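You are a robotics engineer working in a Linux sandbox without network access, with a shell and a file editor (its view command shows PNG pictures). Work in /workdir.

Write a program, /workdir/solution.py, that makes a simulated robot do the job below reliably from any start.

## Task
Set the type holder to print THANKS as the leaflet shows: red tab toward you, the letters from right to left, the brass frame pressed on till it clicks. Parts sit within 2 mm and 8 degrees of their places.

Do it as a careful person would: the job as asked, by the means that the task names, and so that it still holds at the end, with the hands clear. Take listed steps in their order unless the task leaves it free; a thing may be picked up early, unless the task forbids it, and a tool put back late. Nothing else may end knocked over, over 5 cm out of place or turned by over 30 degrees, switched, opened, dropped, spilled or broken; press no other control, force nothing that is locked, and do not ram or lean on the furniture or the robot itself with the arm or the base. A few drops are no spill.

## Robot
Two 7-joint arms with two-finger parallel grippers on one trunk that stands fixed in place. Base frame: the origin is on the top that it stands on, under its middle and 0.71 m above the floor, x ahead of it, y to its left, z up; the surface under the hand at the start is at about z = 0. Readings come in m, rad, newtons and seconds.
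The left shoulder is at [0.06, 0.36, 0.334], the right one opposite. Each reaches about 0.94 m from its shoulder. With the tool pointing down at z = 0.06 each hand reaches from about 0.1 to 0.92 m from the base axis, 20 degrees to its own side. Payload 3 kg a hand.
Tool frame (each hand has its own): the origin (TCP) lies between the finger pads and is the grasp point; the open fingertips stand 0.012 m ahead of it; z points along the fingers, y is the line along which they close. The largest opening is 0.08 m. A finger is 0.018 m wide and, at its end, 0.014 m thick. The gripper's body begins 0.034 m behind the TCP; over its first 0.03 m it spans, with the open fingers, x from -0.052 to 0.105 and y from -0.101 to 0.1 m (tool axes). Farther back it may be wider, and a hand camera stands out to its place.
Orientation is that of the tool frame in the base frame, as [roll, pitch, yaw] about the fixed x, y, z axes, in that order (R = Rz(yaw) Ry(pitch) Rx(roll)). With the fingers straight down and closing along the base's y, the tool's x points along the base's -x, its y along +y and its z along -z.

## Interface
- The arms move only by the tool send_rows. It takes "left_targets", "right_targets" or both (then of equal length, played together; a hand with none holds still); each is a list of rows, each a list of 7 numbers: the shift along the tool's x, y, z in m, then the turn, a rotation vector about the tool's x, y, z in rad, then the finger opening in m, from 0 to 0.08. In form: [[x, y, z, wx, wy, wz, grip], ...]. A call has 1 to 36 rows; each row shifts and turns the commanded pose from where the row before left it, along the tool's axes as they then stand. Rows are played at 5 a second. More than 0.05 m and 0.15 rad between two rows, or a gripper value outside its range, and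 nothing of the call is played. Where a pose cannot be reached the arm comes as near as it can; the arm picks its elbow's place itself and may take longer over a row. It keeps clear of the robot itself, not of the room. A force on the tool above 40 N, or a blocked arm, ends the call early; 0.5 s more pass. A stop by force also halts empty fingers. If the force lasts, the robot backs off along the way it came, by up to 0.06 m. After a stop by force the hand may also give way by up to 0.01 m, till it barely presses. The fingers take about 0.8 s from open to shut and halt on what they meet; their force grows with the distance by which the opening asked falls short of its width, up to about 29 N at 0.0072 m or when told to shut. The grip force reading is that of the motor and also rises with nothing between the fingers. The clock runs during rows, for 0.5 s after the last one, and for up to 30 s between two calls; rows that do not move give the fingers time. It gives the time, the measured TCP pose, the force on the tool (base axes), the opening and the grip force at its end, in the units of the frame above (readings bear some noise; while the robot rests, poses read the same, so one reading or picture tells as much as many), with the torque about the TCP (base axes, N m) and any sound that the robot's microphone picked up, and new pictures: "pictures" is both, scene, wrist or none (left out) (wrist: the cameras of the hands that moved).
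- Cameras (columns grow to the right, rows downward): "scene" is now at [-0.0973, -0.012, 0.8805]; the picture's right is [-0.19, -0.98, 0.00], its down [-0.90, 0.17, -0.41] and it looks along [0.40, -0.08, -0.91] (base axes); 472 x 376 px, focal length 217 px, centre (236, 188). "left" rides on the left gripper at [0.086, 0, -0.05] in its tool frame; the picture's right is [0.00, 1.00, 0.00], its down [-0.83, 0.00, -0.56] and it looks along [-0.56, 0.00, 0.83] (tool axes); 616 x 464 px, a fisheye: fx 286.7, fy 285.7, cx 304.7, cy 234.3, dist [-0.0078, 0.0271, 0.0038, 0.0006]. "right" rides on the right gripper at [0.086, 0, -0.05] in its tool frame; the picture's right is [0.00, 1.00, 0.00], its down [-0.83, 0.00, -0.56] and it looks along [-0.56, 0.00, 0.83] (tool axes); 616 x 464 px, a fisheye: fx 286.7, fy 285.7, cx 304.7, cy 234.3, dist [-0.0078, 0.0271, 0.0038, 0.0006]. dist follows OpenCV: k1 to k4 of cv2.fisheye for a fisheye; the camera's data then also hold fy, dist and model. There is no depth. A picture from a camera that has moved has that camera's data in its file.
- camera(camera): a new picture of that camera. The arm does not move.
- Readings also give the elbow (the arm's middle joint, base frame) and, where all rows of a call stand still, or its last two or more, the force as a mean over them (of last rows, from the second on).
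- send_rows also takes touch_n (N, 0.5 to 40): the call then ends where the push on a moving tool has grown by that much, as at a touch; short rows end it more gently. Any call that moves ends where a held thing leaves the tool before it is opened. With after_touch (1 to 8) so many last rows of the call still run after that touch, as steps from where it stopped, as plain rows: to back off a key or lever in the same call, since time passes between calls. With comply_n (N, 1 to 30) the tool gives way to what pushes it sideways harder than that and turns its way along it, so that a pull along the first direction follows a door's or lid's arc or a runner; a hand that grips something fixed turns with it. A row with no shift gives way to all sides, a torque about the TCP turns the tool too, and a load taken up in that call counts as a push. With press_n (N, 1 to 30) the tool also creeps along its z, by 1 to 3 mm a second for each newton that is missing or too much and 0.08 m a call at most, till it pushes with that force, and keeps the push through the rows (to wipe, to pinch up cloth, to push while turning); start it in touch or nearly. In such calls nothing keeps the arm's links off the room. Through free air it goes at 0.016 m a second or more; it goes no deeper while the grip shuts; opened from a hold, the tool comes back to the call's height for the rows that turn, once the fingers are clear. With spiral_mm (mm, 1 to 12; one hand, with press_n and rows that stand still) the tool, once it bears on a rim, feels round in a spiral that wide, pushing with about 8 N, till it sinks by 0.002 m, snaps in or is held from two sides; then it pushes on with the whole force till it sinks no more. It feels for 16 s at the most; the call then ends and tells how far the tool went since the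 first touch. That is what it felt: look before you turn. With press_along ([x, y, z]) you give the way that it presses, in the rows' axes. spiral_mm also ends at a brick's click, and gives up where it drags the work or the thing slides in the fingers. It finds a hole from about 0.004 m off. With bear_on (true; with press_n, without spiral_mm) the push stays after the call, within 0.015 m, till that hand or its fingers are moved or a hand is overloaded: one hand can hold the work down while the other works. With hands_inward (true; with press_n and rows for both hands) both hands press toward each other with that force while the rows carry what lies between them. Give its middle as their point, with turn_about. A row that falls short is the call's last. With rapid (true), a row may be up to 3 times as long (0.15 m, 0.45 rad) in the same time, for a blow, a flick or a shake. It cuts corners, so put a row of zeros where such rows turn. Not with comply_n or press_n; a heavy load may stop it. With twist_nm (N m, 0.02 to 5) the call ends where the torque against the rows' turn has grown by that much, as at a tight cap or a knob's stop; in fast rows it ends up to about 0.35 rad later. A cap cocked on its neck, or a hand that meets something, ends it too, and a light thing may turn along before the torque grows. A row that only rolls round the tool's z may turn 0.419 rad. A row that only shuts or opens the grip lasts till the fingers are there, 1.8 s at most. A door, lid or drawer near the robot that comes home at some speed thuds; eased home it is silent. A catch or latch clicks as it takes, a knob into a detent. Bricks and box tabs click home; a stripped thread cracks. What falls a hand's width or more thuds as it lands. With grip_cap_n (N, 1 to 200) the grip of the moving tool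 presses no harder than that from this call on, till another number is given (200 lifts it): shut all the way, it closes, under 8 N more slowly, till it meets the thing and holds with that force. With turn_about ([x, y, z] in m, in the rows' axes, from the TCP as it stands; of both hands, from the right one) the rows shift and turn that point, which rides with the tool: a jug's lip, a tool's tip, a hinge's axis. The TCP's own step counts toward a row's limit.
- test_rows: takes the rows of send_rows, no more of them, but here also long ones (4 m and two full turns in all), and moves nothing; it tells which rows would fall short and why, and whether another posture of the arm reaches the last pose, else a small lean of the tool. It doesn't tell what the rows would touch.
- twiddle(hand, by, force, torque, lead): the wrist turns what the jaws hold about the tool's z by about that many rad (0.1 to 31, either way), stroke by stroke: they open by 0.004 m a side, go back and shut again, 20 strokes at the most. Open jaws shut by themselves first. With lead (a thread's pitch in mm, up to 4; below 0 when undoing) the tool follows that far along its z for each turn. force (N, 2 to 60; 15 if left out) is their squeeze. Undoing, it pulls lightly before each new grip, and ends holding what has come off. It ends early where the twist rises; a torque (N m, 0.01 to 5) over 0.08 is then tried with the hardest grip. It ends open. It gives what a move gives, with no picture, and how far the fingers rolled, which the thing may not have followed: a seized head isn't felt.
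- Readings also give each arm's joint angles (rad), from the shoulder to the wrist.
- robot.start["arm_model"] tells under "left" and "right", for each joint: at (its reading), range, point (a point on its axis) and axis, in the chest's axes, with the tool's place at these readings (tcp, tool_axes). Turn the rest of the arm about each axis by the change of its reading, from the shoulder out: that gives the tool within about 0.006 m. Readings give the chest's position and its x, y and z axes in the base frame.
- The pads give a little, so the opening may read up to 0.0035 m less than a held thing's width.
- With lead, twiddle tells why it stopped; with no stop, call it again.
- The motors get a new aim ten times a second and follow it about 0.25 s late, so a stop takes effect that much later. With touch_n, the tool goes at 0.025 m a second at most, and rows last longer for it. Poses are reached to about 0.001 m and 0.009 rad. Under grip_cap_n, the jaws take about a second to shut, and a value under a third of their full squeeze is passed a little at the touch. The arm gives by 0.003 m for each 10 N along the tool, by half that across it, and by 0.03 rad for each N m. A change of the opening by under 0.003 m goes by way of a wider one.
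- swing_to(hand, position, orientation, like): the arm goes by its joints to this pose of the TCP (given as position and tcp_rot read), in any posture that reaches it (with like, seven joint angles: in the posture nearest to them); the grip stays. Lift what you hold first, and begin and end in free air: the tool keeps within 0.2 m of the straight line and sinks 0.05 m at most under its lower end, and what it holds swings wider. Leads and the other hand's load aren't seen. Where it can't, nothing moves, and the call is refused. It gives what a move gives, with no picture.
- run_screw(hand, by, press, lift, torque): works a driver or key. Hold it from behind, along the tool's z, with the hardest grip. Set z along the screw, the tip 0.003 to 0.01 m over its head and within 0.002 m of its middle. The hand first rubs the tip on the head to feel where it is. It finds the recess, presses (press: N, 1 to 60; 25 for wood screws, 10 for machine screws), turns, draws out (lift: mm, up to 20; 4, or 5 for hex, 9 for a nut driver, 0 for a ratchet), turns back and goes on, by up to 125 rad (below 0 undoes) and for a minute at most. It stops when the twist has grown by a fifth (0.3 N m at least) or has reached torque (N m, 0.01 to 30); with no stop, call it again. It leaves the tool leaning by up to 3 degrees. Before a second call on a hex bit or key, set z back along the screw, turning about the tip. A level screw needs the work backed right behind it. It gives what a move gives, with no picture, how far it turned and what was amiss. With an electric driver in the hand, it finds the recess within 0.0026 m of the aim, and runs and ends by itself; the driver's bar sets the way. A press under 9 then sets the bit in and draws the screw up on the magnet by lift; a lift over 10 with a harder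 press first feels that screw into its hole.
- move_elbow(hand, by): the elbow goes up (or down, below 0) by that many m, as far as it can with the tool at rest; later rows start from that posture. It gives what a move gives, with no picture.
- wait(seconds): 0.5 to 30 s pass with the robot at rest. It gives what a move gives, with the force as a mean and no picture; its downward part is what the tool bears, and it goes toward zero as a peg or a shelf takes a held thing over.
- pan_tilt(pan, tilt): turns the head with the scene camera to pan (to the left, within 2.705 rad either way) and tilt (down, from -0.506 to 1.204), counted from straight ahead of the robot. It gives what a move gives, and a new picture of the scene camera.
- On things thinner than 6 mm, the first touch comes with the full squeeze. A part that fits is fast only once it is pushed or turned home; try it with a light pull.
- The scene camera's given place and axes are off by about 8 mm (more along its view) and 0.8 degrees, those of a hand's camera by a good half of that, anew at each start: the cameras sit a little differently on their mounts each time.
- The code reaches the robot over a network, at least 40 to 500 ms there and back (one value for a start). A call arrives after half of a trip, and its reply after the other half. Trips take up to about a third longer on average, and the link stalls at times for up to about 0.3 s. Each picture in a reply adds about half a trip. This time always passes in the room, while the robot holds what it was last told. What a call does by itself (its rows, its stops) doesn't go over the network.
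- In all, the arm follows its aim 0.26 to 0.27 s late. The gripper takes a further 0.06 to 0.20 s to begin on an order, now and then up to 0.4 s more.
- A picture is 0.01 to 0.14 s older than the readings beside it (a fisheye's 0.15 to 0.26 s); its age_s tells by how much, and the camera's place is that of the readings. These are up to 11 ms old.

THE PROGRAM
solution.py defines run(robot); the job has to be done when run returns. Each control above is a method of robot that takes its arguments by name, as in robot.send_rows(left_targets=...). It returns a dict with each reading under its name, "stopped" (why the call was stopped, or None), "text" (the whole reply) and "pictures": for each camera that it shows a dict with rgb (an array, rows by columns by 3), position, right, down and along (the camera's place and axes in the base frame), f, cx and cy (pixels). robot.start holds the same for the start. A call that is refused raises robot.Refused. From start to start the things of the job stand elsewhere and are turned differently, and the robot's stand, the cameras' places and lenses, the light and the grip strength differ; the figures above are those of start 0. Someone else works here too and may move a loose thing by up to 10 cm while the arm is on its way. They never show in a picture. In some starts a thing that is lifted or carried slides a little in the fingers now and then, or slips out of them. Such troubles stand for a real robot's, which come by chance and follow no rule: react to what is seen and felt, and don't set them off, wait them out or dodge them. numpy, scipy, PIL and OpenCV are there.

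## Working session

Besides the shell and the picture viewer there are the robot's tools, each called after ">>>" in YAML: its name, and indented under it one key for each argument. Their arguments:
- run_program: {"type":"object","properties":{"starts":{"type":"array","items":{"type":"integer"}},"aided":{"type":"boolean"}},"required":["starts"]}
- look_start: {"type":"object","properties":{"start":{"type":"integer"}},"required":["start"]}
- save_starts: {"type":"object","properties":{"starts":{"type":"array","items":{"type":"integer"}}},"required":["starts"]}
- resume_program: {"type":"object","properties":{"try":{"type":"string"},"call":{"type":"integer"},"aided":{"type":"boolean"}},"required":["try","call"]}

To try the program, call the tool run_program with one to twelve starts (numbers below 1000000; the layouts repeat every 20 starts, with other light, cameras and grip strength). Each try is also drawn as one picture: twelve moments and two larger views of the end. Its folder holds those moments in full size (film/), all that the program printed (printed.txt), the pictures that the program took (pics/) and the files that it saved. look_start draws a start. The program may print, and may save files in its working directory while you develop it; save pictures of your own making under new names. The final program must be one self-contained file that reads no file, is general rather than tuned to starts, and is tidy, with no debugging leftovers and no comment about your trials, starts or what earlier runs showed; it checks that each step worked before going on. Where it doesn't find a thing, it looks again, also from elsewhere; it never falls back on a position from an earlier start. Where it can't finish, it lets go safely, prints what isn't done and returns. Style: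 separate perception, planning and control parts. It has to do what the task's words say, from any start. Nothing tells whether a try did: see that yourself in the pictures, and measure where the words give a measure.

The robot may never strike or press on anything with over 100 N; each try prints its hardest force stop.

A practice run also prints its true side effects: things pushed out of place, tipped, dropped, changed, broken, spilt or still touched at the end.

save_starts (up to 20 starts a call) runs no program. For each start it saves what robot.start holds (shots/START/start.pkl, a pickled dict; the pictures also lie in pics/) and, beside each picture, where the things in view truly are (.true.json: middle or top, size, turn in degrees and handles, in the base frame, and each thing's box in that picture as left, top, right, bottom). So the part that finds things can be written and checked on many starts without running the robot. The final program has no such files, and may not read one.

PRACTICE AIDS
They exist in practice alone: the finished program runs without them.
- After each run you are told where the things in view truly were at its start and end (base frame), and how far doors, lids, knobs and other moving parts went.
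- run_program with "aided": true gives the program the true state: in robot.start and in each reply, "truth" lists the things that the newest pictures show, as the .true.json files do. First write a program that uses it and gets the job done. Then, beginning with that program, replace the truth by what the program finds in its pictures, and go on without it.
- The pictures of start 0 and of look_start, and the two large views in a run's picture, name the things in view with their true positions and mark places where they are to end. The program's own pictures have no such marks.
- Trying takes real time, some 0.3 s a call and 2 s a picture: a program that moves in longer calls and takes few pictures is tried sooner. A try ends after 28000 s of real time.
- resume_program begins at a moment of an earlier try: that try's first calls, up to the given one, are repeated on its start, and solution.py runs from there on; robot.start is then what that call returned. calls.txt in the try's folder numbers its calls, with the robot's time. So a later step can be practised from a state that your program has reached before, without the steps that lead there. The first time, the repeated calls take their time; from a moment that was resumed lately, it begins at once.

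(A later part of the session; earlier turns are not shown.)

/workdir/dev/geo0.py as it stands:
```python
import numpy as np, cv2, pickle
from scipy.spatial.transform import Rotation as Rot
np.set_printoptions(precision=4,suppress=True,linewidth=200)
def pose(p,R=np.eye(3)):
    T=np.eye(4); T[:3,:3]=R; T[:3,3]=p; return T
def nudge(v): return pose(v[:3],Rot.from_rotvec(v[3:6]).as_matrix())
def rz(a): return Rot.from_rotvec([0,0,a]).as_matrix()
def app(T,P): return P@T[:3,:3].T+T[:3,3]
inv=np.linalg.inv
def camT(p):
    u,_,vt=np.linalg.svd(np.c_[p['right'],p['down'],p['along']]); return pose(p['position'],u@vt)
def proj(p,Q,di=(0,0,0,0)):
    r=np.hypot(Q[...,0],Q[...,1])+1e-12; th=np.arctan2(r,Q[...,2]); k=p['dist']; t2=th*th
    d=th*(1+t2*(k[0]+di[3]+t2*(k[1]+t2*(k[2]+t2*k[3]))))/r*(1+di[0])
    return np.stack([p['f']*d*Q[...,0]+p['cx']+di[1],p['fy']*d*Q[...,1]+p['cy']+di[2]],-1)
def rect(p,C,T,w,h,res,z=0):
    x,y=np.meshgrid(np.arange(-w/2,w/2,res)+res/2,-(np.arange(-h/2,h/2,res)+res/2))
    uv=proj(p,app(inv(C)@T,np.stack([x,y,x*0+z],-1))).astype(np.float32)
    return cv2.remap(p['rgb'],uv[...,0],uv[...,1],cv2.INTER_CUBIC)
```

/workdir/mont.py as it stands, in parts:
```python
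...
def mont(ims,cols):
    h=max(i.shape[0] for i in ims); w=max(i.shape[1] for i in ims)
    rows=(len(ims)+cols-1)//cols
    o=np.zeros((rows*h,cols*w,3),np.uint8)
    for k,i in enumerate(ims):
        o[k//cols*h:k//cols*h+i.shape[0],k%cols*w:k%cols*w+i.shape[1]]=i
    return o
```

>>> run_program:
  starts: [10,12,13,14,15,16,17,18,19]
  aided: true

```text
start 10: the program ran to its end; ended at 39 s after 16 calls; force stops 0; side effects: none; picture: runs/012_start10/film.png
truly, at the start (base frame, m): type holder middle [0.295, -0.04, 0.023], turned -90.0 degrees; letter t block middle [0.27, 0.081, 0.026], turned 135.0 degrees; letter h block middle [0.386, -0.117, 0.026], turned 97.0 degrees; letter a block middle [0.444, 0.099, 0.024], turned -129.0 degrees; letter n block middle [0.504, 0.076, 0.014], turned -43.0 degrees; letter k block middle [0.514, -0.009, 0.014], turned -80.0 degrees; letter s block middle [0.274, -0.152, 0.026], turned 33.0 degrees; brass frame middle [0.223, -0.04, 0.02], turned -90.0 degrees; stamp leaflet middle [0.683, 0.139, 0.133], turned -90.0 degrees; phone stand middle [0.452, -0.273, 0.037], turned -114.0 degrees; olive gel pen cap middle [0.45, 0.114, 0.004], turned 81.0 degrees; scribble pad middle [0.275, -0.335, 0.005], turned -94.0 degrees; plain twin-tip pen cap middle [0.372, 0.212, 0.004], turned -142.0 degrees; frosted gel pen cap middle [0.369, 0.137, 0.004], turned -102.0 degrees; sketching pencil guard middle [0.373, 0.259, 0.004], turned -90.0 degrees; long black twin marker cap middle [0.362, 0.231, 0.004], turned -90.0 degrees
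truly, at the end (base frame, m): type holder middle [0.295, -0.04, 0.023], turned -90.0 degrees; letter t block middle [0.27, 0.081, 0.026], turned 135.0 degrees; letter h block middle [0.386, -0.117, 0.026], turned 97.0 degrees; letter a block middle [0.444, 0.099, 0.024], turned -129.0 degrees; letter n block middle [0.504, 0.076, 0.014], turned -43.0 degrees; letter k block middle [0.514, -0.009, 0.014], turned -80.0 degrees; letter s block middle [0.274, -0.152, 0.026], turned 33.0 degrees; brass frame middle [0.223, -0.04, 0.02], turned -90.0 degrees; olive gel pen cap middle [0.45, 0.114, 0.004], turned 81.0 degrees; frosted gel pen cap middle [0.369, 0.137, 0.004], turned -102.0 degrees; letter e block middle [0.38, -0.01, 0.026], turned -90.0 degrees; thick marker cap middle [0.342, 0.162, 0.007], turned -125.0 degrees; peach gel pen cap middle [0.357, 0.194, 0.005], turned -170.0 degrees; plain twin-tip pen cap middle [0.372, 0.212, 0.004], turned -142.0 degrees; rollerball cap middle [0.304, 0.158, 0.005], turned 12.0 degrees; letter l block middle [0.443, -0.07, 0.026], turned -90.0 degrees
board 0.34999993896484377 -0.03400006103515624 [0.31199994 0.26399994]

start 12: the program ran to its end; ended at 41 s after 16 calls; force stops 0; side effects: none; picture: runs/012_start12/film.png
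truly, at the start (base frame, m): type holder middle [0.32, -0.117, 0.023], turned -87.0 degrees; letter t block middle [0.462, -0.155, 0.012], turned 168.0 degrees; letter h block middle [0.518, -0.115, 0.014], turned 113.0 degrees; letter a block middle [0.511, 0.114, 0.014], turned 72.0 degrees; letter n block middle [0.227, 0.129, 0.026], turned 171.0 degrees; letter k block middle [0.436, 0.082, 0.026], turned 175.0 degrees; letter s block middle [0.501, 0.027, 0.014], turned 58.0 degrees; brass frame middle [0.223, 0.01, 0.02], turned -90.0 degrees; stamp leaflet middle [0.656, 0.149, 0.133], turned -92.0 degrees; flask lid middle [0.767, -0.138, 0.147], turned -90.0 degrees; olive gel pen cap middle [0.45, 0.164, 0.004], turned 81.0 degrees; phone stand middle [0.452, -0.223, 0.037], turned -114.0 degrees; letter l block middle [0.443, -0.02, 0.026], turned -90.0 degrees; frosted gel pen cap middle [0.369, 0.187, 0.004], turned -102.0 degrees; frosted glass bowl middle [0.743, -0.32, 0.021], turned -90.0 degrees; letter e block middle [0.38, 0.04, 0.026], turned -90.0 degrees
truly, at the end (base frame, m): type holder middle [0.32, -0.117, 0.023], turned -87.0 degrees; letter t block middle [0.462, -0.155, 0.012], turned 168.0 degrees; letter h block middle [0.518, -0.115, 0.014], turned 113.0 degrees; letter a block middle [0.511, 0.114, 0.014], turned 72.0 degrees; letter n block middle [0.227, 0.129, 0.026], turned 171.0 degrees; letter k block middle [0.436, 0.082, 0.026], turned 175.0 degrees; letter s block middle [0.501, 0.027, 0.014], turned 58.0 degrees; brass frame middle [0.223, 0.01, 0.02], turned -90.0 degrees; phone stand middle [0.452, -0.223, 0.037], turned -114.0 degrees; letter l block middle [0.443, -0.02, 0.026], turned -90.0 degrees; stamp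 work board middle [0.335, 0.01, 0.006], turned -90.0 degrees; letter e block middle [0.38, 0.04, 0.026], turned -90.0 degrees; scribble pad middle [0.275, -0.285, 0.005], turned -94.0 degrees; remote control middle [0.729, -0.192, 0.007], turned -99.0 degrees; vacuum flask middle [0.767, -0.138, 0.073], turned -90.0 degrees; flask lid middle [0.767, -0.138, 0.147], turned -90.0 degrees
truly, parts that move: right table drawer slides from 0 (shut) to 280 (open) mm: 0 at the start, 0 to 0 on the way, 0 at the end
board 0.338 0.01200000000000001 [0.32  0.268]

start 13: the program ran to its end; ended at 54 s after 20 calls; force stops 0; side effects: none; picture: runs/012_start13/film.png
truly, at the start (base frame, m): type holder middle [0.313, 0.086, 0.023], turned -92.0 degrees; letter t block middle [0.403, 0.155, 0.026], turned -2.0 degrees; letter h block middle [0.395, 0.243, 0.012], turned 14.0 degrees; letter a block middle [0.504, 0.277, 0.014], turned 175.0 degrees; letter n block middle [0.46, 0.295, 0.012], turned 162.0 degrees; letter k block middle [0.513, -0.01, 0.018], turned -119.0 degrees; letter s block middle [0.392, -0.016, 0.026], turned 81.0 degrees; brass frame middle [0.241, 0.088, 0.02], turned -92.0 degrees; flask lid middle [0.767, -0.038, 0.147], turned -90.0 degrees; stamp leaflet middle [0.652, 0.292, 0.133], turned -87.0 degrees; phone stand middle [0.452, -0.123, 0.037], turned -114.0 degrees; long grey twin marker cap middle [0.363, 0.427, 0.012], turned -88.0 degrees; vacuum flask middle [0.767, -0.038, 0.073], turned -90.0 degrees; sketching pencil guard middle [0.373, 0.409, 0.004], turned -90.0 degrees; blue gel pen cap middle [0.35, 0.415, 0.009], turned -89.0 degrees; plain twin-tip pen cap middle [0.372, 0.362, 0.004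], turned -142.0 degrees
truly, at the end (base frame, m): type holder middle [0.313, 0.086, 0.023], turned -92.0 degrees; letter t block middle [0.403, 0.155, 0.026], turned -2.0 degrees; letter h block middle [0.395, 0.243, 0.012], turned 14.0 degrees; letter a block middle [0.504, 0.277, 0.014], turned 175.0 degrees; letter n block middle [0.46, 0.295, 0.012], turned 162.0 degrees; letter k block middle [0.513, -0.01, 0.018], turned -119.0 degrees; letter s block middle [0.392, -0.016, 0.026], turned 81.0 degrees; brass frame middle [0.241, 0.088, 0.02], turned -92.0 degrees; letter l block middle [0.46, 0.051, 0.026], turned -92.0 degrees; phone stand middle [0.452, -0.123, 0.037], turned -114.0 degrees; letter e block middle [0.399, 0.113, 0.026], turned -92.0 degrees; stamp work board middle [0.353, 0.085, 0.006], turned -92.0 degrees; remote control middle [0.729, -0.092, 0.007], turned -99.0 degrees; olive gel pen cap middle [0.447, 0.244, 0.004], turned -99.0 degrees; vacuum flask middle [0.767, -0.038, 0.073], turned -90.0 degrees; flask lid middle [0.767, -0.038, 0.147], turned -90.0 degrees
board 0.37975714111328124 0.08805068969726565 [0.25986526 0.32421982]

start 14: the program ran to its end; ended at 49 s after 18 calls; force stops 0; side effects: none; picture: runs/012_start14/film.png
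truly, at the start (base frame, m): type holder middle [0.305, -0.001, 0.023], turned -92.0 degrees; letter t block middle [0.51, 0.037, 0.018], turned 72.0 degrees; letter h block middle [0.262, -0.121, 0.026], turned 19.0 degrees; letter a block middle [0.331, 0.166, 0.012], turned 157.0 degrees; letter n block middle [0.405, 0.187, 0.014], turned 103.0 degrees; letter k block middle [0.341, -0.124, 0.026], turned -66.0 degrees; letter s block middle [0.455, 0.095, 0.026], turned 111.0 degrees; brass frame middle [0.233, 0.002, 0.02], turned -92.0 degrees; stamp leaflet middle [0.653, 0.178, 0.133], turned -89.0 degrees; flask lid middle [0.767, -0.138, 0.147], turned -90.0 degrees; phone stand middle [0.452, -0.223, 0.037], turned -114.0 degrees; pen holder middle [0.477, 0.575, 0.051], turned -84.0 degrees; vacuum flask middle [0.767, -0.138, 0.073], turned -90.0 degrees; long grey twin marker cap middle [0.363, 0.327, 0.012], turned -88.0 degrees; charcoal pencil guard middle [0.369, 0.343, 0.004], turned -88.0 degrees; letter l block middle [0.452, -0.037, 0.026], turned -92.0 degrees
truly, at the end (base frame, m): type holder middle [0.305, -0.001, 0.023], turned -92.0 degrees; letter t block middle [0.51, 0.037, 0.018], turned 72.0 degrees; letter h block middle [0.262, -0.121, 0.026], turned 19.0 degrees; letter a block middle [0.331, 0.166, 0.012], turned 157.0 degrees; letter n block middle [0.405, 0.187, 0.014], turned 103.0 degrees; letter k block middle [0.341, -0.124, 0.026], turned -66.0 degrees; letter s block middle [0.455, 0.095, 0.026], turned 111.0 degrees; brass frame middle [0.233, 0.002, 0.02], turned -92.0 degrees; rollerball cap middle [0.304, 0.208, 0.005], turned 12.0 degrees; frosted gel pen cap middle [0.369, 0.187, 0.004], turned -101.0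 degrees; thick marker cap middle [0.342, 0.212, 0.007], turned -125.0 degrees; clipped twin-tip pen cap middle [0.313, 0.222, 0.005], turned -158.0 degrees; brush pen cap middle [0.271, 0.236, 0.005], turned -138.0 degrees; peach gel pen cap middle [0.357, 0.244, 0.005], turned -170.0 degrees; short double marker cap middle [0.308, 0.266, 0.004], turned 123.0 degrees; plain twin-tip pen cap middle [0.372, 0.262, 0.004], turned -142.0 degrees
board 0.38834439086914063 -0.010011901855468741 [0.26563522 0.33607611]

start 15: the program ran to its end; ended at 45 s after 16 calls; force stops 0; side effects: none; picture: runs/012_start15/film.png
truly, at the start (base frame, m): type holder middle [0.295, -0.09, 0.023], turned -90.0 degrees; letter t block middle [0.491, 0.071, 0.012], turned 177.0 degrees; letter h block middle [0.353, -0.105, 0.026], turned 166.0 degrees; letter a block middle [0.501, -0.078, 0.014], turned 42.0 degrees; letter n block middle [0.385, 0.059, 0.014], turned 28.0 degrees; letter k block middle [0.522, -0.152, 0.014], turned 78.0 degrees; letter s block middle [0.357, -0.209, 0.026], turned 153.0 degrees; brass frame middle [0.223, -0.09, 0.02], turned -90.0 degrees; stamp leaflet middle [0.653, 0.136, 0.133], turned -84.0 degrees; phone stand middle [0.452, -0.323, 0.037], turned -114.0 degrees; olive gel pen cap middle [0.449, 0.064, 0.004], turned 81.0 degrees; frosted gel pen cap middle [0.369, 0.087, 0.004], turned -102.0 degrees; plain twin-tip pen cap middle [0.372, 0.162, 0.004], turned -142.0 degrees; letter e block middle [0.38, -0.06, 0.026], turned -90.0 degrees; peach gel pen cap middle [0.357, 0.144, 0.005], turned -170.0 degrees; thick marker cap middle [0.342, 0.113, 0.007], turned -125.0 degrees
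truly, at the end (base frame, m): type holder middle [0.295, -0.09, 0.023], turned -90.0 degrees; letter t block middle [0.491, 0.071, 0.012], turned 177.0 degrees; letter h block middle [0.353, -0.105, 0.026], turned 166.0 degrees; letter a block middle [0.501, -0.078, 0.014], turned 42.0 degrees; letter n block middle [0.385, 0.059, 0.014], turned 28.0 degrees; letter k block middle [0.522, -0.152, 0.014], turned 78.0 degrees; letter s block middle [0.357, -0.209, 0.026], turned 153.0 degrees; brass frame middle [0.223, -0.09, 0.02], turned -90.0 degrees; olive gel pen cap middle [0.449, 0.064, 0.004], turned 81.0 degrees; frosted gel pen cap middle [0.369, 0.087, 0.004], turned -102.0 degrees; letter e block middle [0.38, -0.06, 0.026], turned -90.0 degrees; plain twin-tip pen cap middle [0.372, 0.162, 0.004], turned -142.0 degrees; thick marker cap middle [0.342, 0.113, 0.007], turned -125.0 degrees; peach gel pen cap middle [0.357, 0.144, 0.005], turned -170.0 degrees; stamp leaflet middle [0.653, 0.136, 0.133], turned -84.0 degrees; long black twin marker cap middle [0.362, 0.181, 0.004], turned -90.0 degrees
truly, parts that move: pen button slides from 0 (shut) to 5 (open) mm: -0 at the start, -0 to -0 on the way, -0 at the end
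board 0.3559999389648437 -0.08200003051757809 [0.33199994 0.28799994]

start 16: the program ran to its end; ended at 51 s after 18 calls; force stops 0; side effects: none; picture: runs/012_start16/film.png
truly, at the start (base frame, m): type holder middle [0.232, -0.055, 0.023], turned -87.0 degrees; letter t block middle [0.312, -0.177, 0.026], turned 11.0 degrees; letter h block middle [0.409, -0.209, 0.01], turned 122.0 degrees; letter a block middle [0.373, 0.144, 0.01], turned 31.0 degrees; letter n block middle [0.489, -0.146, 0.014], turned 0.0 degrees; letter k block middle [0.473, -0.105, 0.014], turned -105.0 degrees; letter s block middle [0.262, 0.056, 0.026], turned -7.0 degrees; brass frame middle [0.16, -0.058, 0.02], turned -87.0 degrees; stamp leaflet middle [0.595, 0.194, 0.133], turned -79.0 degrees; olive gel pen cap middle [0.4, 0.114, 0.004], turned 81.0 degrees; flask lid middle [0.717, -0.188, 0.147], turned -90.0 degrees; letter l block middle [0.381, -0.078, 0.026], turned -87.0 degrees; letter e block middle [0.316, -0.021, 0.026], turned -87.0 degrees; frosted gel pen cap middle [0.319, 0.137, 0.004], turned -102.0 degrees; vacuum flask middle [0.717, -0.188, 0.073], turned -90.0 degrees; phone stand middle [0.402, -0.273, 0.037], turned -114.0 degrees
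truly, at the end (base frame, m): type holder middle [0.232, -0.055, 0.023], turned -87.0 degrees; letter t block middle [0.312, -0.177, 0.026], turned 11.0 degrees; letter h block middle [0.409, -0.209, 0.01], turned 122.0 degrees; letter a block middle [0.373, 0.144, 0.01], turned 31.0 degrees; letter n block middle [0.489, -0.146, 0.014], turned 0.0 degrees; letter k block middle [0.473, -0.105, 0.014], turned -105.0 degrees; letter s block middle [0.262, 0.056, 0.026], turned -7.0 degrees; brass frame middle [0.16, -0.058, 0.02], turned -87.0 degrees; olive gel pen cap middle [0.4, 0.114, 0.004], turned 81.0 degrees; frosted gel pen cap middle [0.319, 0.137, 0.004], turned -102.0 degrees; thick marker cap middle [0.292, 0.163, 0.007], turned -125.0 degrees; peach gel pen cap middle [0.307, 0.194, 0.005], turned -170.0 degrees; plain twin-tip pen cap middle [0.322, 0.212, 0.004], turned -142.0 degrees; clipped twin-tip pen cap middle [0.263, 0.172, 0.005], turned -158.0 degrees; long black twin marker cap middle [0.312, 0.231, 0.004], turned -90.0 degrees; rollerball cap middle [0.254, 0.158, 0.005], turned 12.0 degrees
board 0.27277105712890626 -0.05804724121093746 [0.28963202 0.25857806]

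start 17: the program ran to its end; ended at 39 s after 16 calls; force stops 0; side effects: none; picture: runs/012_start17/film.png
truly, at the start (base frame, m): type holder middle [0.245, 0.06, 0.023], turned -90.0 degrees; letter t block middle [0.344, 0.26, 0.01], turned 60.0 degrees; letter h block middle [0.306, -0.009, 0.026], turned 168.0 degrees; letter a block middle [0.319, -0.057, 0.026], turned -19.0 degrees; letter n block middle [0.257, -0.069, 0.026], turned 42.0 degrees; letter k block middle [0.455, 0.127, 0.014], turned -70.0 degrees; letter s block middle [0.407, -0.093, 0.014], turned 108.0 degrees; brass frame middle [0.158, 0.137, 0.017], turned -95.0 degrees; stamp leaflet middle [0.59, 0.202, 0.133], turned -90.0 degrees; phone stand middle [0.402, -0.173, 0.037], turned -114.0 degrees; olive gel pen cap middle [0.4, 0.214, 0.004], turned 81.0 degrees; frosted glass bowl middle [0.693, -0.27, 0.021], turned -90.0 degrees; flask lid middle [0.717, -0.088, 0.147], turned -90.0 degrees; wiping cloth middle [0.475, -0.52, 0.001], its own corners [[0.376, -0.412, 0.001], [0.365, -0.605, 0.003], [0.561, -0.619, 0.004], [0.573, -0.425, 0.003]], 100% lying open; remote control middle [0.679, -0.142, 0.007], turned -99.0 degrees; letter l block middle [0.393, 0.03, 0.026], turned -90.0 degrees
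truly, at the end (base frame, m): type holder middle [0.245, 0.06, 0.023], turned -90.0 degrees; letter t block middle [0.344, 0.26, 0.01], turned 60.0 degrees; letter h block middle [0.306, -0.009, 0.026], turned 168.0 degrees; letter a block middle [0.319, -0.057, 0.026], turned -19.0 degrees; letter n block middle [0.257, -0.069, 0.026], turned 42.0 degrees; letter k block middle [0.455, 0.127, 0.014], turned -70.0 degrees; letter s block middle [0.407, -0.093, 0.014], turned 108.0 degrees; brass frame middle [0.158, 0.137, 0.017], turned -95.0 degrees; frosted gel pen cap middle [0.319, 0.237, 0.004], turned -102.0 degrees; thick marker cap middle [0.292, 0.263, 0.007], turned -125.0 degrees; peach gel pen cap middle [0.307, 0.294, 0.005], turned -170.0 degrees; plain twin-tip pen cap middle [0.322, 0.312, 0.004], turned -142.0 degrees; olive gel pen cap middle [0.4, 0.214, 0.004], turned 81.0 degrees; clipped twin-tip pen cap middle [0.263, 0.272, 0.005], turned -158.0 degrees; rollerball cap middle [0.254, 0.258, 0.005], turned 12.0 degrees; long black twin marker cap middle [0.312, 0.331, 0.004], turned -90.0 degrees
board 0.29783013916015627 0.059386291503906286 [0.28662692 0.3372944 ]

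start 18: the program ran to its end; ended at 60 s after 20 calls; force stops 0; side effects: none; picture: runs/012_start18/film.png
truly, at the start (base frame, m): type holder middle [0.295, 0.01, 0.023], turned -90.0 degrees; letter t block middle [0.361, 0.171, 0.012], turned -26.0 degrees; letter h block middle [0.422, 0.095, 0.026], turned 39.0 degrees; letter a block middle [0.446, -0.145, 0.01], turned 133.0 degrees; letter n block middle [0.392, -0.115, 0.026], turned -17.0 degrees; letter k block middle [0.298, -0.153, 0.014], turned -55.0 degrees; letter s block middle [0.499, 0.018, 0.018], turned 114.0 degrees; brass frame middle [0.223, 0.01, 0.02], turned -90.0 degrees; phone stand middle [0.452, -0.223, 0.037], turned -114.0 degrees; stamp leaflet middle [0.648, 0.219, 0.133], turned -94.0 degrees; flask lid middle [0.767, -0.138, 0.147], turned -90.0 degrees; letter l block middle [0.443, -0.02, 0.026], turned -90.0 degrees; olive gel pen cap middle [0.45, 0.164, 0.004], turned 81.0 degrees; scribble pad middle [0.275, -0.285, 0.005], turned -94.0 degrees; plain twin-tip pen cap middle [0.372, 0.262, 0.004], turned -142.0 degrees; frosted gel pen cap middle [0.37, 0.19, 0.004], turned -97.0 degrees
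truly, at the end (base frame, m): type holder middle [0.295, 0.01, 0.023], turned -90.0 degrees; letter t block middle [0.361, 0.171, 0.012], turned -26.0 degrees; letter h block middle [0.422, 0.095, 0.026], turned 39.0 degrees; letter a block middle [0.446, -0.145, 0.01], turned 133.0 degrees; letter n block middle [0.392, -0.115, 0.026], turned -17.0 degrees; letter k block middle [0.298, -0.153, 0.014], turned -55.0 degrees; letter s block middle [0.499, 0.018, 0.018], turned 114.0 degrees; brass frame middle [0.223, 0.01, 0.02], turned -90.0 degrees; letter l block middle [0.443, -0.02, 0.026], turned -90.0 degrees; letter e block middle [0.38, 0.04, 0.026], turned -90.0 degrees; stamp work board middle [0.335, 0.01, 0.006], turned -90.0 degrees; olive gel pen cap middle [0.45, 0.164, 0.004], turned 81.0 degrees; frosted gel pen cap middle [0.37, 0.19, 0.004], turned -97.0 degrees; phone stand middle [0.452, -0.223, 0.037], turned -114.0 degrees; stamp leaflet middle [0.648, 0.219, 0.133], turned -94.0 degrees; thick marker cap middle [0.342, 0.213, 0.007], turned -123.0 degrees
board 0.366 0.0020000000000000018 [0.248 0.304]

start 19: the program ran to its end; ended at 34 s after 14 calls; force stops 0; side effects: none; picture: runs/012_start19/film.png
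truly, at the start (base frame, m): type holder middle [0.287, 0.001, 0.023], turned -88.0 degrees; letter t block middle [0.273, -0.129, 0.026], turned 149.0 degrees; letter h block middle [0.518, -0.113, 0.014], turned 45.0 degrees; letter a block middle [0.402, -0.14, 0.014], turned -100.0 degrees; letter n block middle [0.27, 0.119, 0.026], turned -147.0 degrees; letter k block middle [0.522, 0.0, 0.014], turned -131.0 degrees; letter s block middle [0.408, 0.117, 0.026], turned -27.0 degrees; brass frame middle [0.216, -0.001, 0.02], turned -88.0 degrees; flask lid middle [0.767, -0.138, 0.147], turned -90.0 degrees; phone stand middle [0.452, -0.223, 0.037], turned -114.0 degrees; vacuum flask middle [0.767, -0.138, 0.073], turned -90.0 degrees; remote control middle [0.729, -0.192, 0.007], turned -99.0 degrees; frosted glass bowl middle [0.743, -0.32, 0.021], turned -90.0 degrees; stamp leaflet middle [0.667, 0.132, 0.133], turned -92.0 degrees; letter l block middle [0.436, -0.025, 0.026], turned -88.0 degrees; long grey twin marker cap middle [0.363, 0.327, 0.012], turned -88.0 degrees
truly, at the end (base frame, m): type holder middle [0.287, 0.001, 0.023], turned -88.0 degrees; letter t block middle [0.273, -0.129, 0.026], turned 149.0 degrees; letter h block middle [0.518, -0.113, 0.014], turned 45.0 degrees; letter a block middle [0.402, -0.14, 0.014], turned -100.0 degrees; letter n block middle [0.27, 0.119, 0.026], turned -147.0 degrees; letter k block middle [0.522, 0.0, 0.014], turned -131.0 degrees; letter s block middle [0.408, 0.117, 0.026], turned -27.0 degrees; brass frame middle [0.216, -0.001, 0.02], turned -88.0 degrees; letter e block middle [0.372, 0.033, 0.026], turned -88.0 degrees; stamp work board middle [0.327, 0.002, 0.006], turned -88.0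 degrees; letter l block middle [0.436, -0.025, 0.026], turned -88.0 degrees; frosted gel pen cap middle [0.369, 0.187, 0.004], turned -102.0 degrees; olive gel pen cap middle [0.45, 0.164, 0.004], turned 81.0 degrees; rollerball cap middle [0.304, 0.208, 0.005], turned 12.0 degrees; thick marker cap middle [0.342, 0.213, 0.007], turned -125.0 degrees; clipped twin-tip pen cap middle [0.313, 0.222, 0.005], turned -158.0 degrees
board 0.3475755920410156 0.005948425292968795 [0.28989185 0.26700342]
```

```bash
cd /workdir && mkdir -p data && for s in $(seq 0 19); do f=$(ls -d runs/01[012]_start$s | tail -1); cp $f/log.pkl data/$s.pkl; done; cat > dev/data.py <<'E'
import pickle,json,numpy as np
def load(s):
    L=pickle.load(open(f'/workdir/data/{s}.pkl','rb')); st=pickle.load(open(f'/workdir/shots/{s}/start.pkl','rb'))
    th={}
    for c in ['scene','left','right']:
        for t in json.load(open(f'/workdir/shots/{s}/pics/000_{c}.true.json'))['things']: th[t['name']]=t
    for t,c,d in L[:6]:
        for x in d['truth']: th[x['name']]=x
    return st,L,th
E
python -c "
import sys; sys.path[:0]=['.','dev']
from data import *; from mont import mont; import cv2
for s in range(20):
    st,L,th=load(s)
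    print(s,L[0][1],[(n[7],t['tilt'],round(t['centre'][2]*1000)) for n,t in sorted(th.items()) if 'letter' in n and t['tilt']>2], th['brass frame']['tilt'], th['type holder']['tilt'])
st,L,th=load(16); print(th['letter h block'], L[0][2].keys(), {k:v for k,v in L[0][2]['pictures']['right'].items() if k!='rgb'})
cv2.imwrite('v/a.png',mont([d['pictures'][c]['rgb'][...,::-1] for t,c,d in L[:6]],3))
"
```

```text
0 right [('k', 90, 10)] 0 0
1 right [('k', 103, 12), ('n', 90, 10), ('t', 103, 12)] 0 0
2 right [('n', 103, 12)] 0 0
3 right [('h', 90, 10)] 0 0
4 right [('a', 90, 10), ('s', 29, 18)] 0 0
5 left [('a', 90, 10), ('k', 103, 12)] 0 0
6 right [('s', 103, 12)] 0 0
7 right [('a', 103, 12), ('k', 90, 10)] 0 0
8 right [('t', 90, 10)] 0 0
9 right [('a', 103, 12), ('k', 44, 16)] 0 0
10 right [('a', 13, 24)] 0 0
11 right [('h', 180, 14), ('n', 97, 15)] 0 0
12 right [('t', 103, 12)] 0 0
13 left [('h', 103, 12), ('k', 33, 18), ('n', 103, 12)] 0 0
14 right [('a', 103, 12), ('t', 34, 18)] 0 0
15 right [('t', 103, 12)] 0 0
16 right [('a', 90, 10), ('h', 90, 10)] 0 0
17 right [('t', 90, 10)] 12 0
18 right [('a', 90, 10), ('s', 32, 18), ('t', 103, 12)] 0 0
19 right [] 0 0
{'name': 'letter h block', 'centre': [0.409, -0.209, 0.01], 'size': [0.02, 0.026, 0.028], 'yaw': 122.0, 'tilt': 90, 'foot_top_z': [0.0, 0.02]} dict_keys(['stopped', 'text', 'time_s', 'left_position', 'left_tcp_rot', 'left_contact_force', 'left_mean force', 'left_torque', 'left_finger_gap', 'left_finger_force', 'left_joint angles', 'left_elbow', 'right_position', 'right_tcp_rot', 'right_contact_force', 'right_mean force', 'right_torque', 'right_finger_gap', 'right_finger_force', 'right_joint angles', 'right_elbow', "right joints allow a turn about the tool's z of", 'chest position', 'chest axes', 'head pan, tilt', 'truth',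 'pictures']) {'position': array([ 0.2758, -0.2084,  0.2889]), 'right': array([ 1.7e-03,  1.0e+00, -9.0e-04]), 'down': array([ 0.9841, -0.0015,  0.1775]), 'along': array([ 0.1775, -0.0012, -0.9841]), 'f': 286.7, 'cx': 304.7, 'cy': 234.3, 'fy': 285.7, 'dist': array([-0.0078,  0.0271,  0.0038,  0.0006]), 'model': 'fisheye', 'age_s': 0.192}
```

View /workdir/v/a.png

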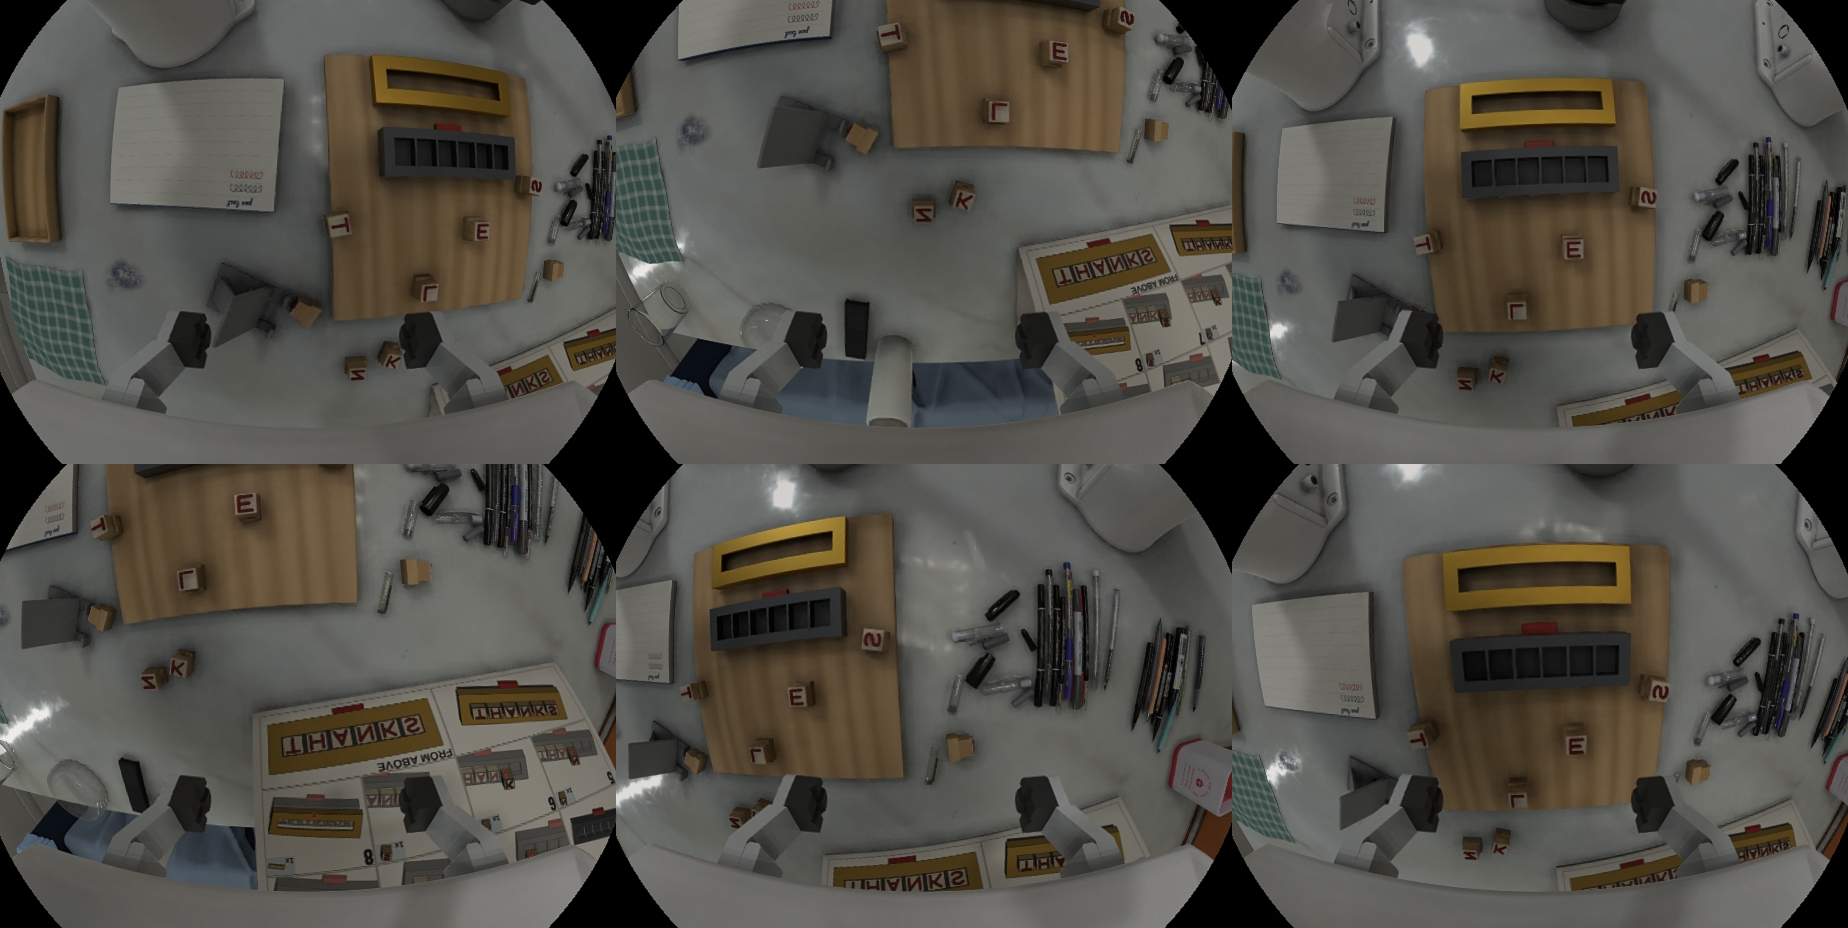

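```bash
cd /workdir && python dev/ba0.py 2>&1 | tail -12; cat dev/e2.py | tail -22; nproc
```

```text
cam 0 mad 0.28 holder [ 0.236  -0.052   0.0337] [ 0.0152 -0.0141 -0.0592] mount mm [-4.6942  0.9532  2.597 ] [-0.362  -0.2148  0.1377] 
   dims [20.5543 26.5658 23.4054 47.8176] intr [0. 0. 0. 0.]
   per-view shift sd mm [0.0909 0.1581 0.1748] mad after 0.22212790597318013
cam 1 mad 0.268 holder [ 0.236  -0.052   0.0339] [-0.0235 -0.0191 -0.0924] mount mm [-4.793   1.0326  2.9612] [-0.6257 -0.7543  0.194 ] 
   dims [20.5694 26.5821 23.4248 47.8272] intr [-0.0043 -2.816   1.3879  0.0012]
   per-view shift sd mm [0.084  0.1354 0.1591] mad after 0.22016639768844465
tcp 0 mad 0.306 holder [ 0.2353 -0.0522  0.0333] [-0.0053 -0.0461 -0.0495] mount mm [-4.6406  0.6351  2.7713] [-0.3149 -0.2456  0.1344] 
   dims [20.5472 26.5982 23.4102 47.8283] intr [0. 0. 0. 0.]
   per-view shift sd mm [0.1112 0.1687 0.2082] mad after 0.2177522359907322
tcp 1 mad 0.296 holder [ 0.2353 -0.0522  0.0335] [-0.0907 -0.0626 -0.1139] mount mm [-4.694   0.7085  3.0509] [-0.8047 -1.0377  0.2273] 
   dims [20.5575 26.6067 23.4184 47.815 ] intr [-0.0031 -3.9713  2.4779 -0.0012]
   per-view shift sd mm [0.1234 0.1641 0.2051] mad after 0.21704922158089565
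        if abs(yaw-y0)>60: d.go('right',p+[0,0,.02],down((yaw+y0)/2,pitch))
        d.y=yaw
        d.go('right',p,R,hold=2); d.pic('right','H')
    d.go('right',[0.3,-0.05,0.12],down(-90,0))
    print('rest')
    for i in range(4):
        r=robot.wait(seconds=0.5); d.last=r; pc=d.pic('right','rest') ; print(r['right_position'],r['right_tcp_rot'],pc['position'],r['right_joint angles'],r['right_contact_force'])
    print('small steps')
    for ax in range(3):
        for st in [.0003]*5+[-.0003]*5+[.001,.001,-.001,-.001]:
            row=[0.]*6+[.08]; row[ax]=st
            r=robot.send_rows(right_targets=[row]); d.last=r
            print(ax,st,r['right_position'],r['right_tcp_rot'],r['time_s'])
    t=robot.test_rows(right_targets=[[0,0.13,0.1,0,0,0,.08],[0,0,0,0,0,3.0,.08],[0,0,0,0,0,-3.0,.08],[0,0,0,0,0,-3.0,.08]]); print(t)
    t=robot.test_rows(right_targets=[[0,0.01,0.01,0,0,0,.08]]); print(t)
    d.go('right',[0.35,-0.05,0.12],down(0,0))
    for nm in 'EL HTANS'.replace(' ',''):
        c=np.array(d.truth(f'letter {nm.lower()} block')['centre'])+[0,0,.014]
        for yaw,pitch,dist,off in [(0,30,0.11,0),(-35,5,0.11,12),(35,5,0.11,12)]:
            p,R=view(c,yaw,pitch,dist,off)
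            d.go('right',p,R,hold=2); d.pic('right',nm)
    d.save()
2
```

```bash
cd /workdir && cat > dev/lt.py <<'E'
import sys; sys.path[:0]=['.','dev']
from geo0 import *; from mont import mont
L=pickle.load(open('runs/005_start0/log.pkl','rb'))
NOM=pose([.086,0,-.051],Rot.from_euler('xyz',[-34.22,0,90],degrees=True).as_matrix())
M=NOM@nudge(np.r_[np.array([-4.6406,0.6351,2.7713])*1e-3,np.radians([-0.3149,-0.2456,0.1344])])
def cam(d,c): return pose(d[c+'_position'],Rot.from_euler('xyz',d[c+'_tcp_rot']).as_matrix())@M
if __name__=='__main__':
  ims=[]
  for nm in 'THANSEL':
    for t,c,d in L:
        if t==nm:
            tr=[x for x in d['truth'] if x['name']==f'letter {nm.lower()} block'][0]
            T=pose(tr['centre'],rz(np.radians(tr['yaw'])))
            ims.append(rect(d['pictures'][c],cam(d,c),T,.03,.03,.0001,0.014)[...,::-1])
  cv2.imwrite('v/a.png',mont([cv2.convertScaleAbs(i,alpha=1.5) for i in ims],6))
E
python dev/lt.py
```

```text
(no output)
```

View /workdir/v/a.png

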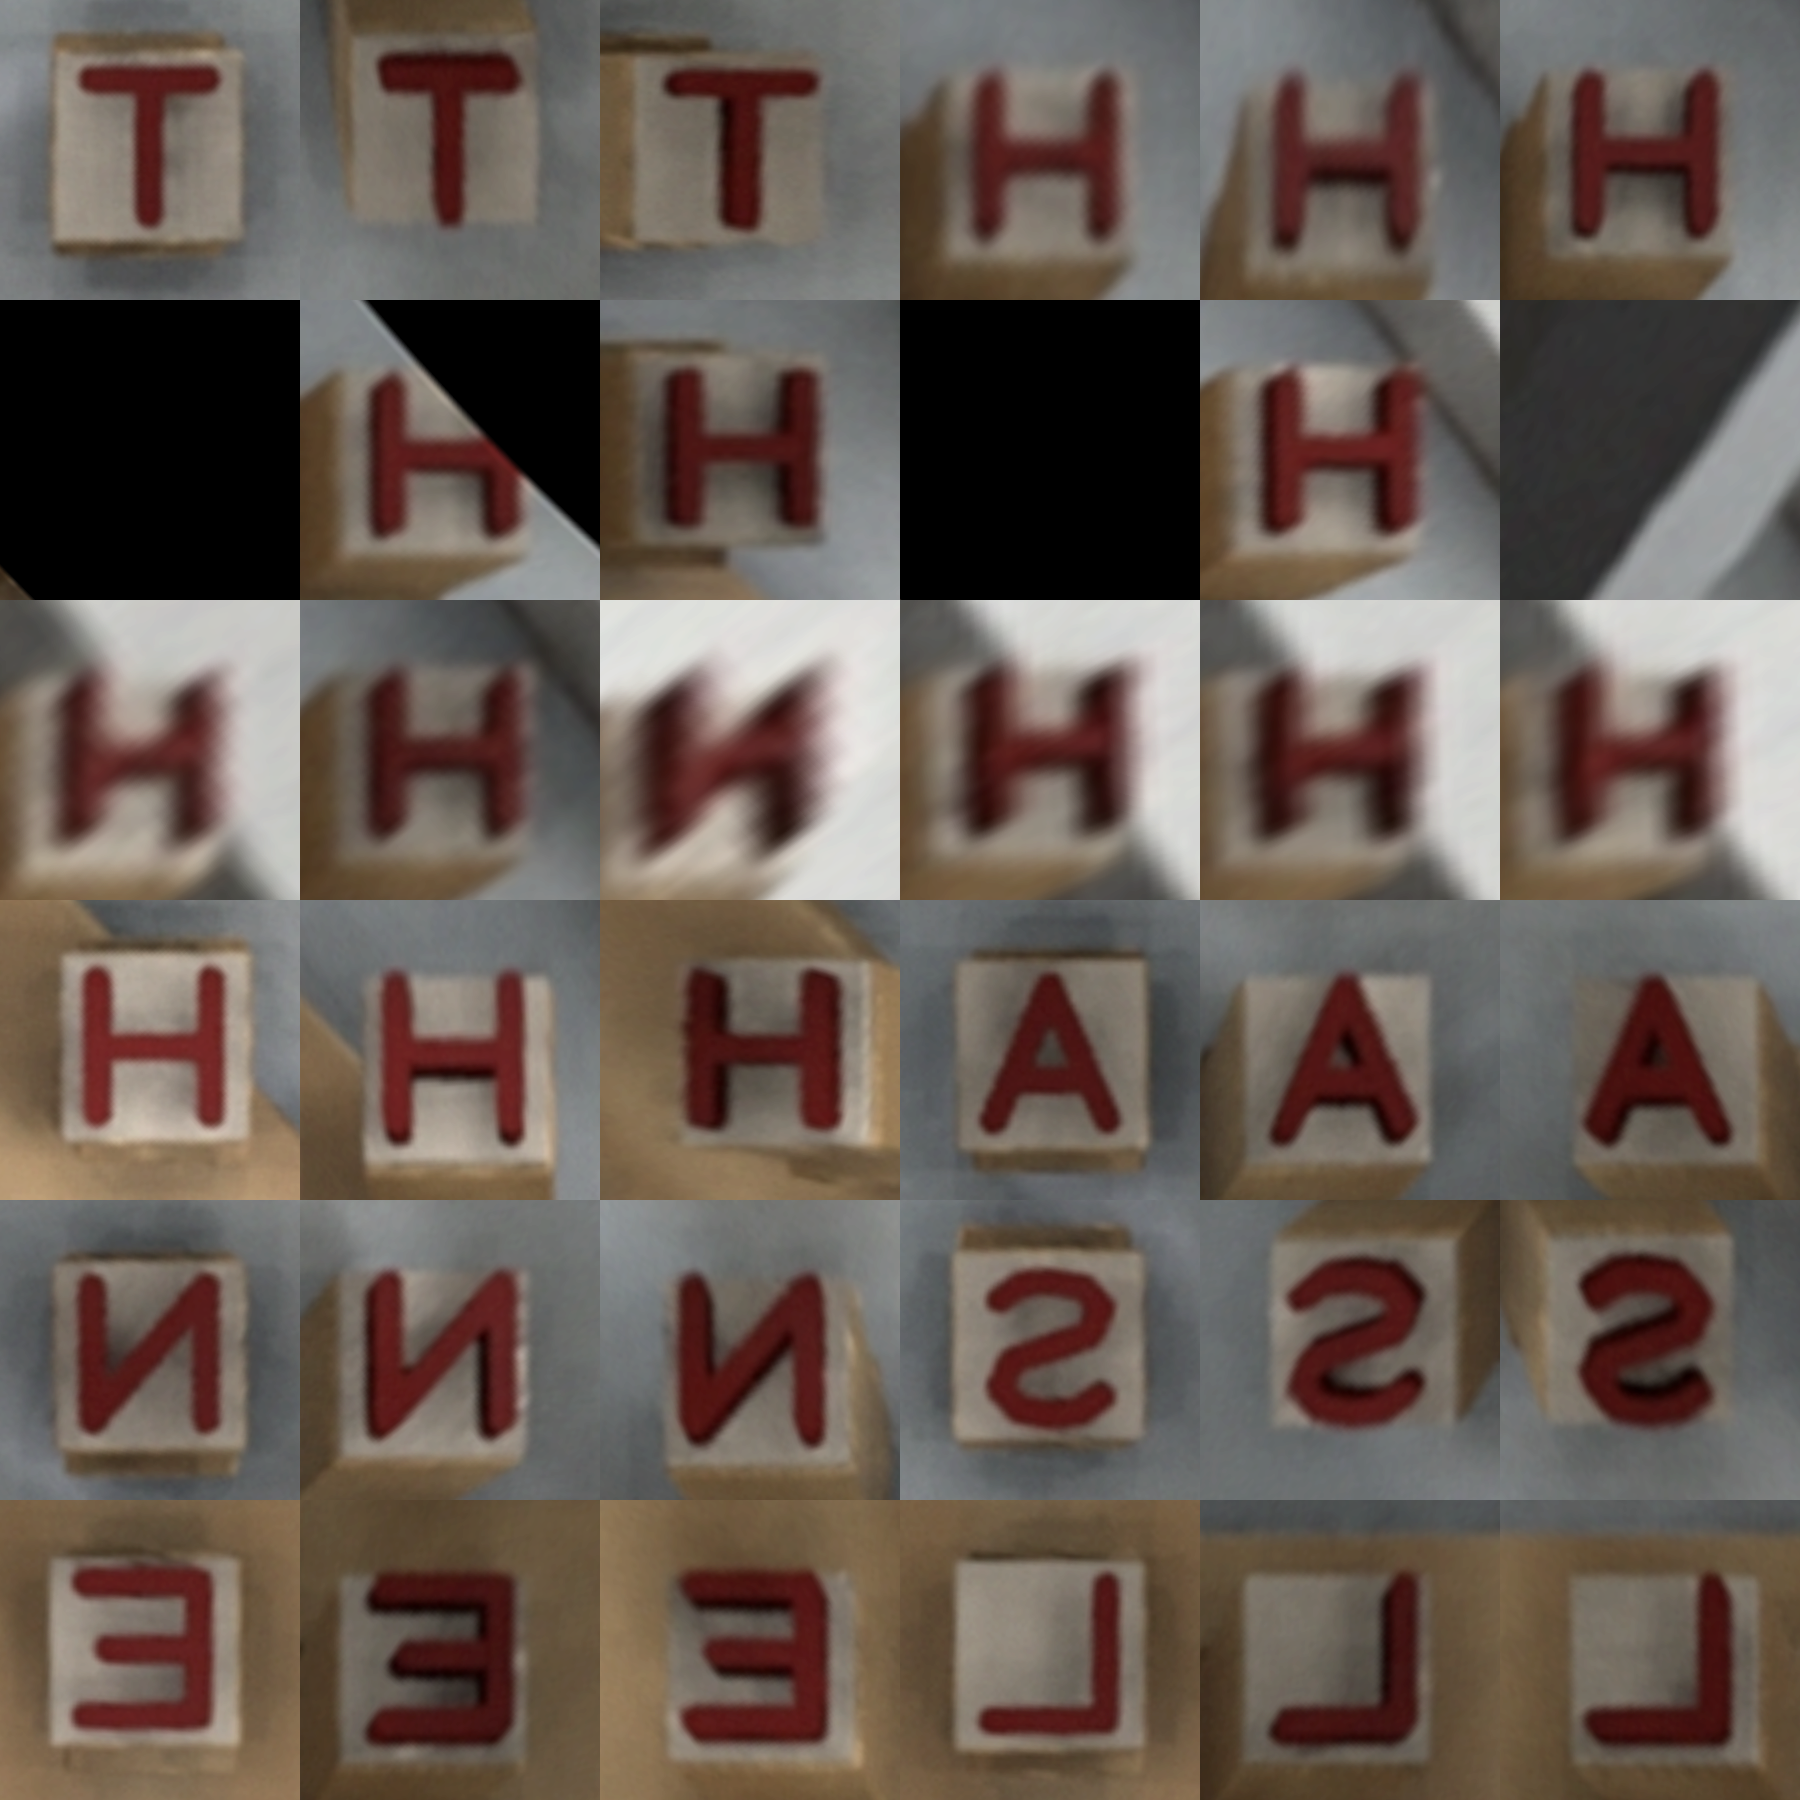

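```bash
cd /workdir && cat > dev/lt2.py <<'E'
import sys; sys.path[:0]=['.','dev']
from lt import *
from data import load
def grid(im,res,w):
    im=cv2.convertScaleAbs(im[...,::-1],alpha=1.6).copy(); n=im.shape[0]
    for k in range(-14,15,2):
        for j in range(-14,15,2):
            cv2.circle(im,(int(n/2+k*1e-3/res),int(n/2+j*1e-3/res)),1 if k and j else 2,(255,255,0),-1)
    return im
t,c,d=[x for x in L if x[0]=='S'][0]
tr=[x for x in d['truth'] if x['name']==f'letter s block'][0]
T=pose(tr['centre'],rz(np.radians(tr['yaw'])))@nudge([.0001,.0003,0,0,0,0])
a=rect(d['pictures'][c],cam(d,c),T,.03,.03,.00005,0.014)
ims=[grid(a,.00005,0),grid(a[::-1,::-1],.00005,0)]
t,c,d=[x for x in L if x[0]=='A'][0]
tr=[x for x in d['truth'] if x['name']==f'letter a block'][0]
T=pose(tr['centre'],rz(np.radians(tr['yaw'])))@nudge([.0001,-.0003,0,0,0,0])
ims.append(grid(rect(d['pictures'][c],cam(d,c),T,.03,.03,.00005,0.014),.00005,0))
# K
best=[]
for s in range(20):
    st,LL,th=load(s); tr=th['letter k block']
    if tr['tilt']: continue
    for t,c,d in LL:
        C=camT(d['pictures'][c]); v=C[:3,3]-tr['centre']; Q=app(inv(C),np.array(tr['centre']))
        if Q[2]/np.linalg.norm(Q)>.85: best.append((np.linalg.norm(v)/ (v[2]/np.linalg.norm(v))**4,s,d['pictures'][c],C,tr))
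best.sort(key=lambda x:x[0])
for b in best[:3]:
    print(b[:2]); tr=b[4]
    ims.append(grid(rect(b[2],b[3],pose(tr['centre'],rz(np.radians(tr['yaw']))),.03,.03,.00005,0.014),.00005,0))
cv2.imwrite('v/a.png',mont(ims,3))
E
python dev/lt2.py
```

```text
(np.float64(0.17862956349323406), 3)
(np.float64(0.19796395640128195), 6)
(np.float64(0.2677862427954802), 3)
```

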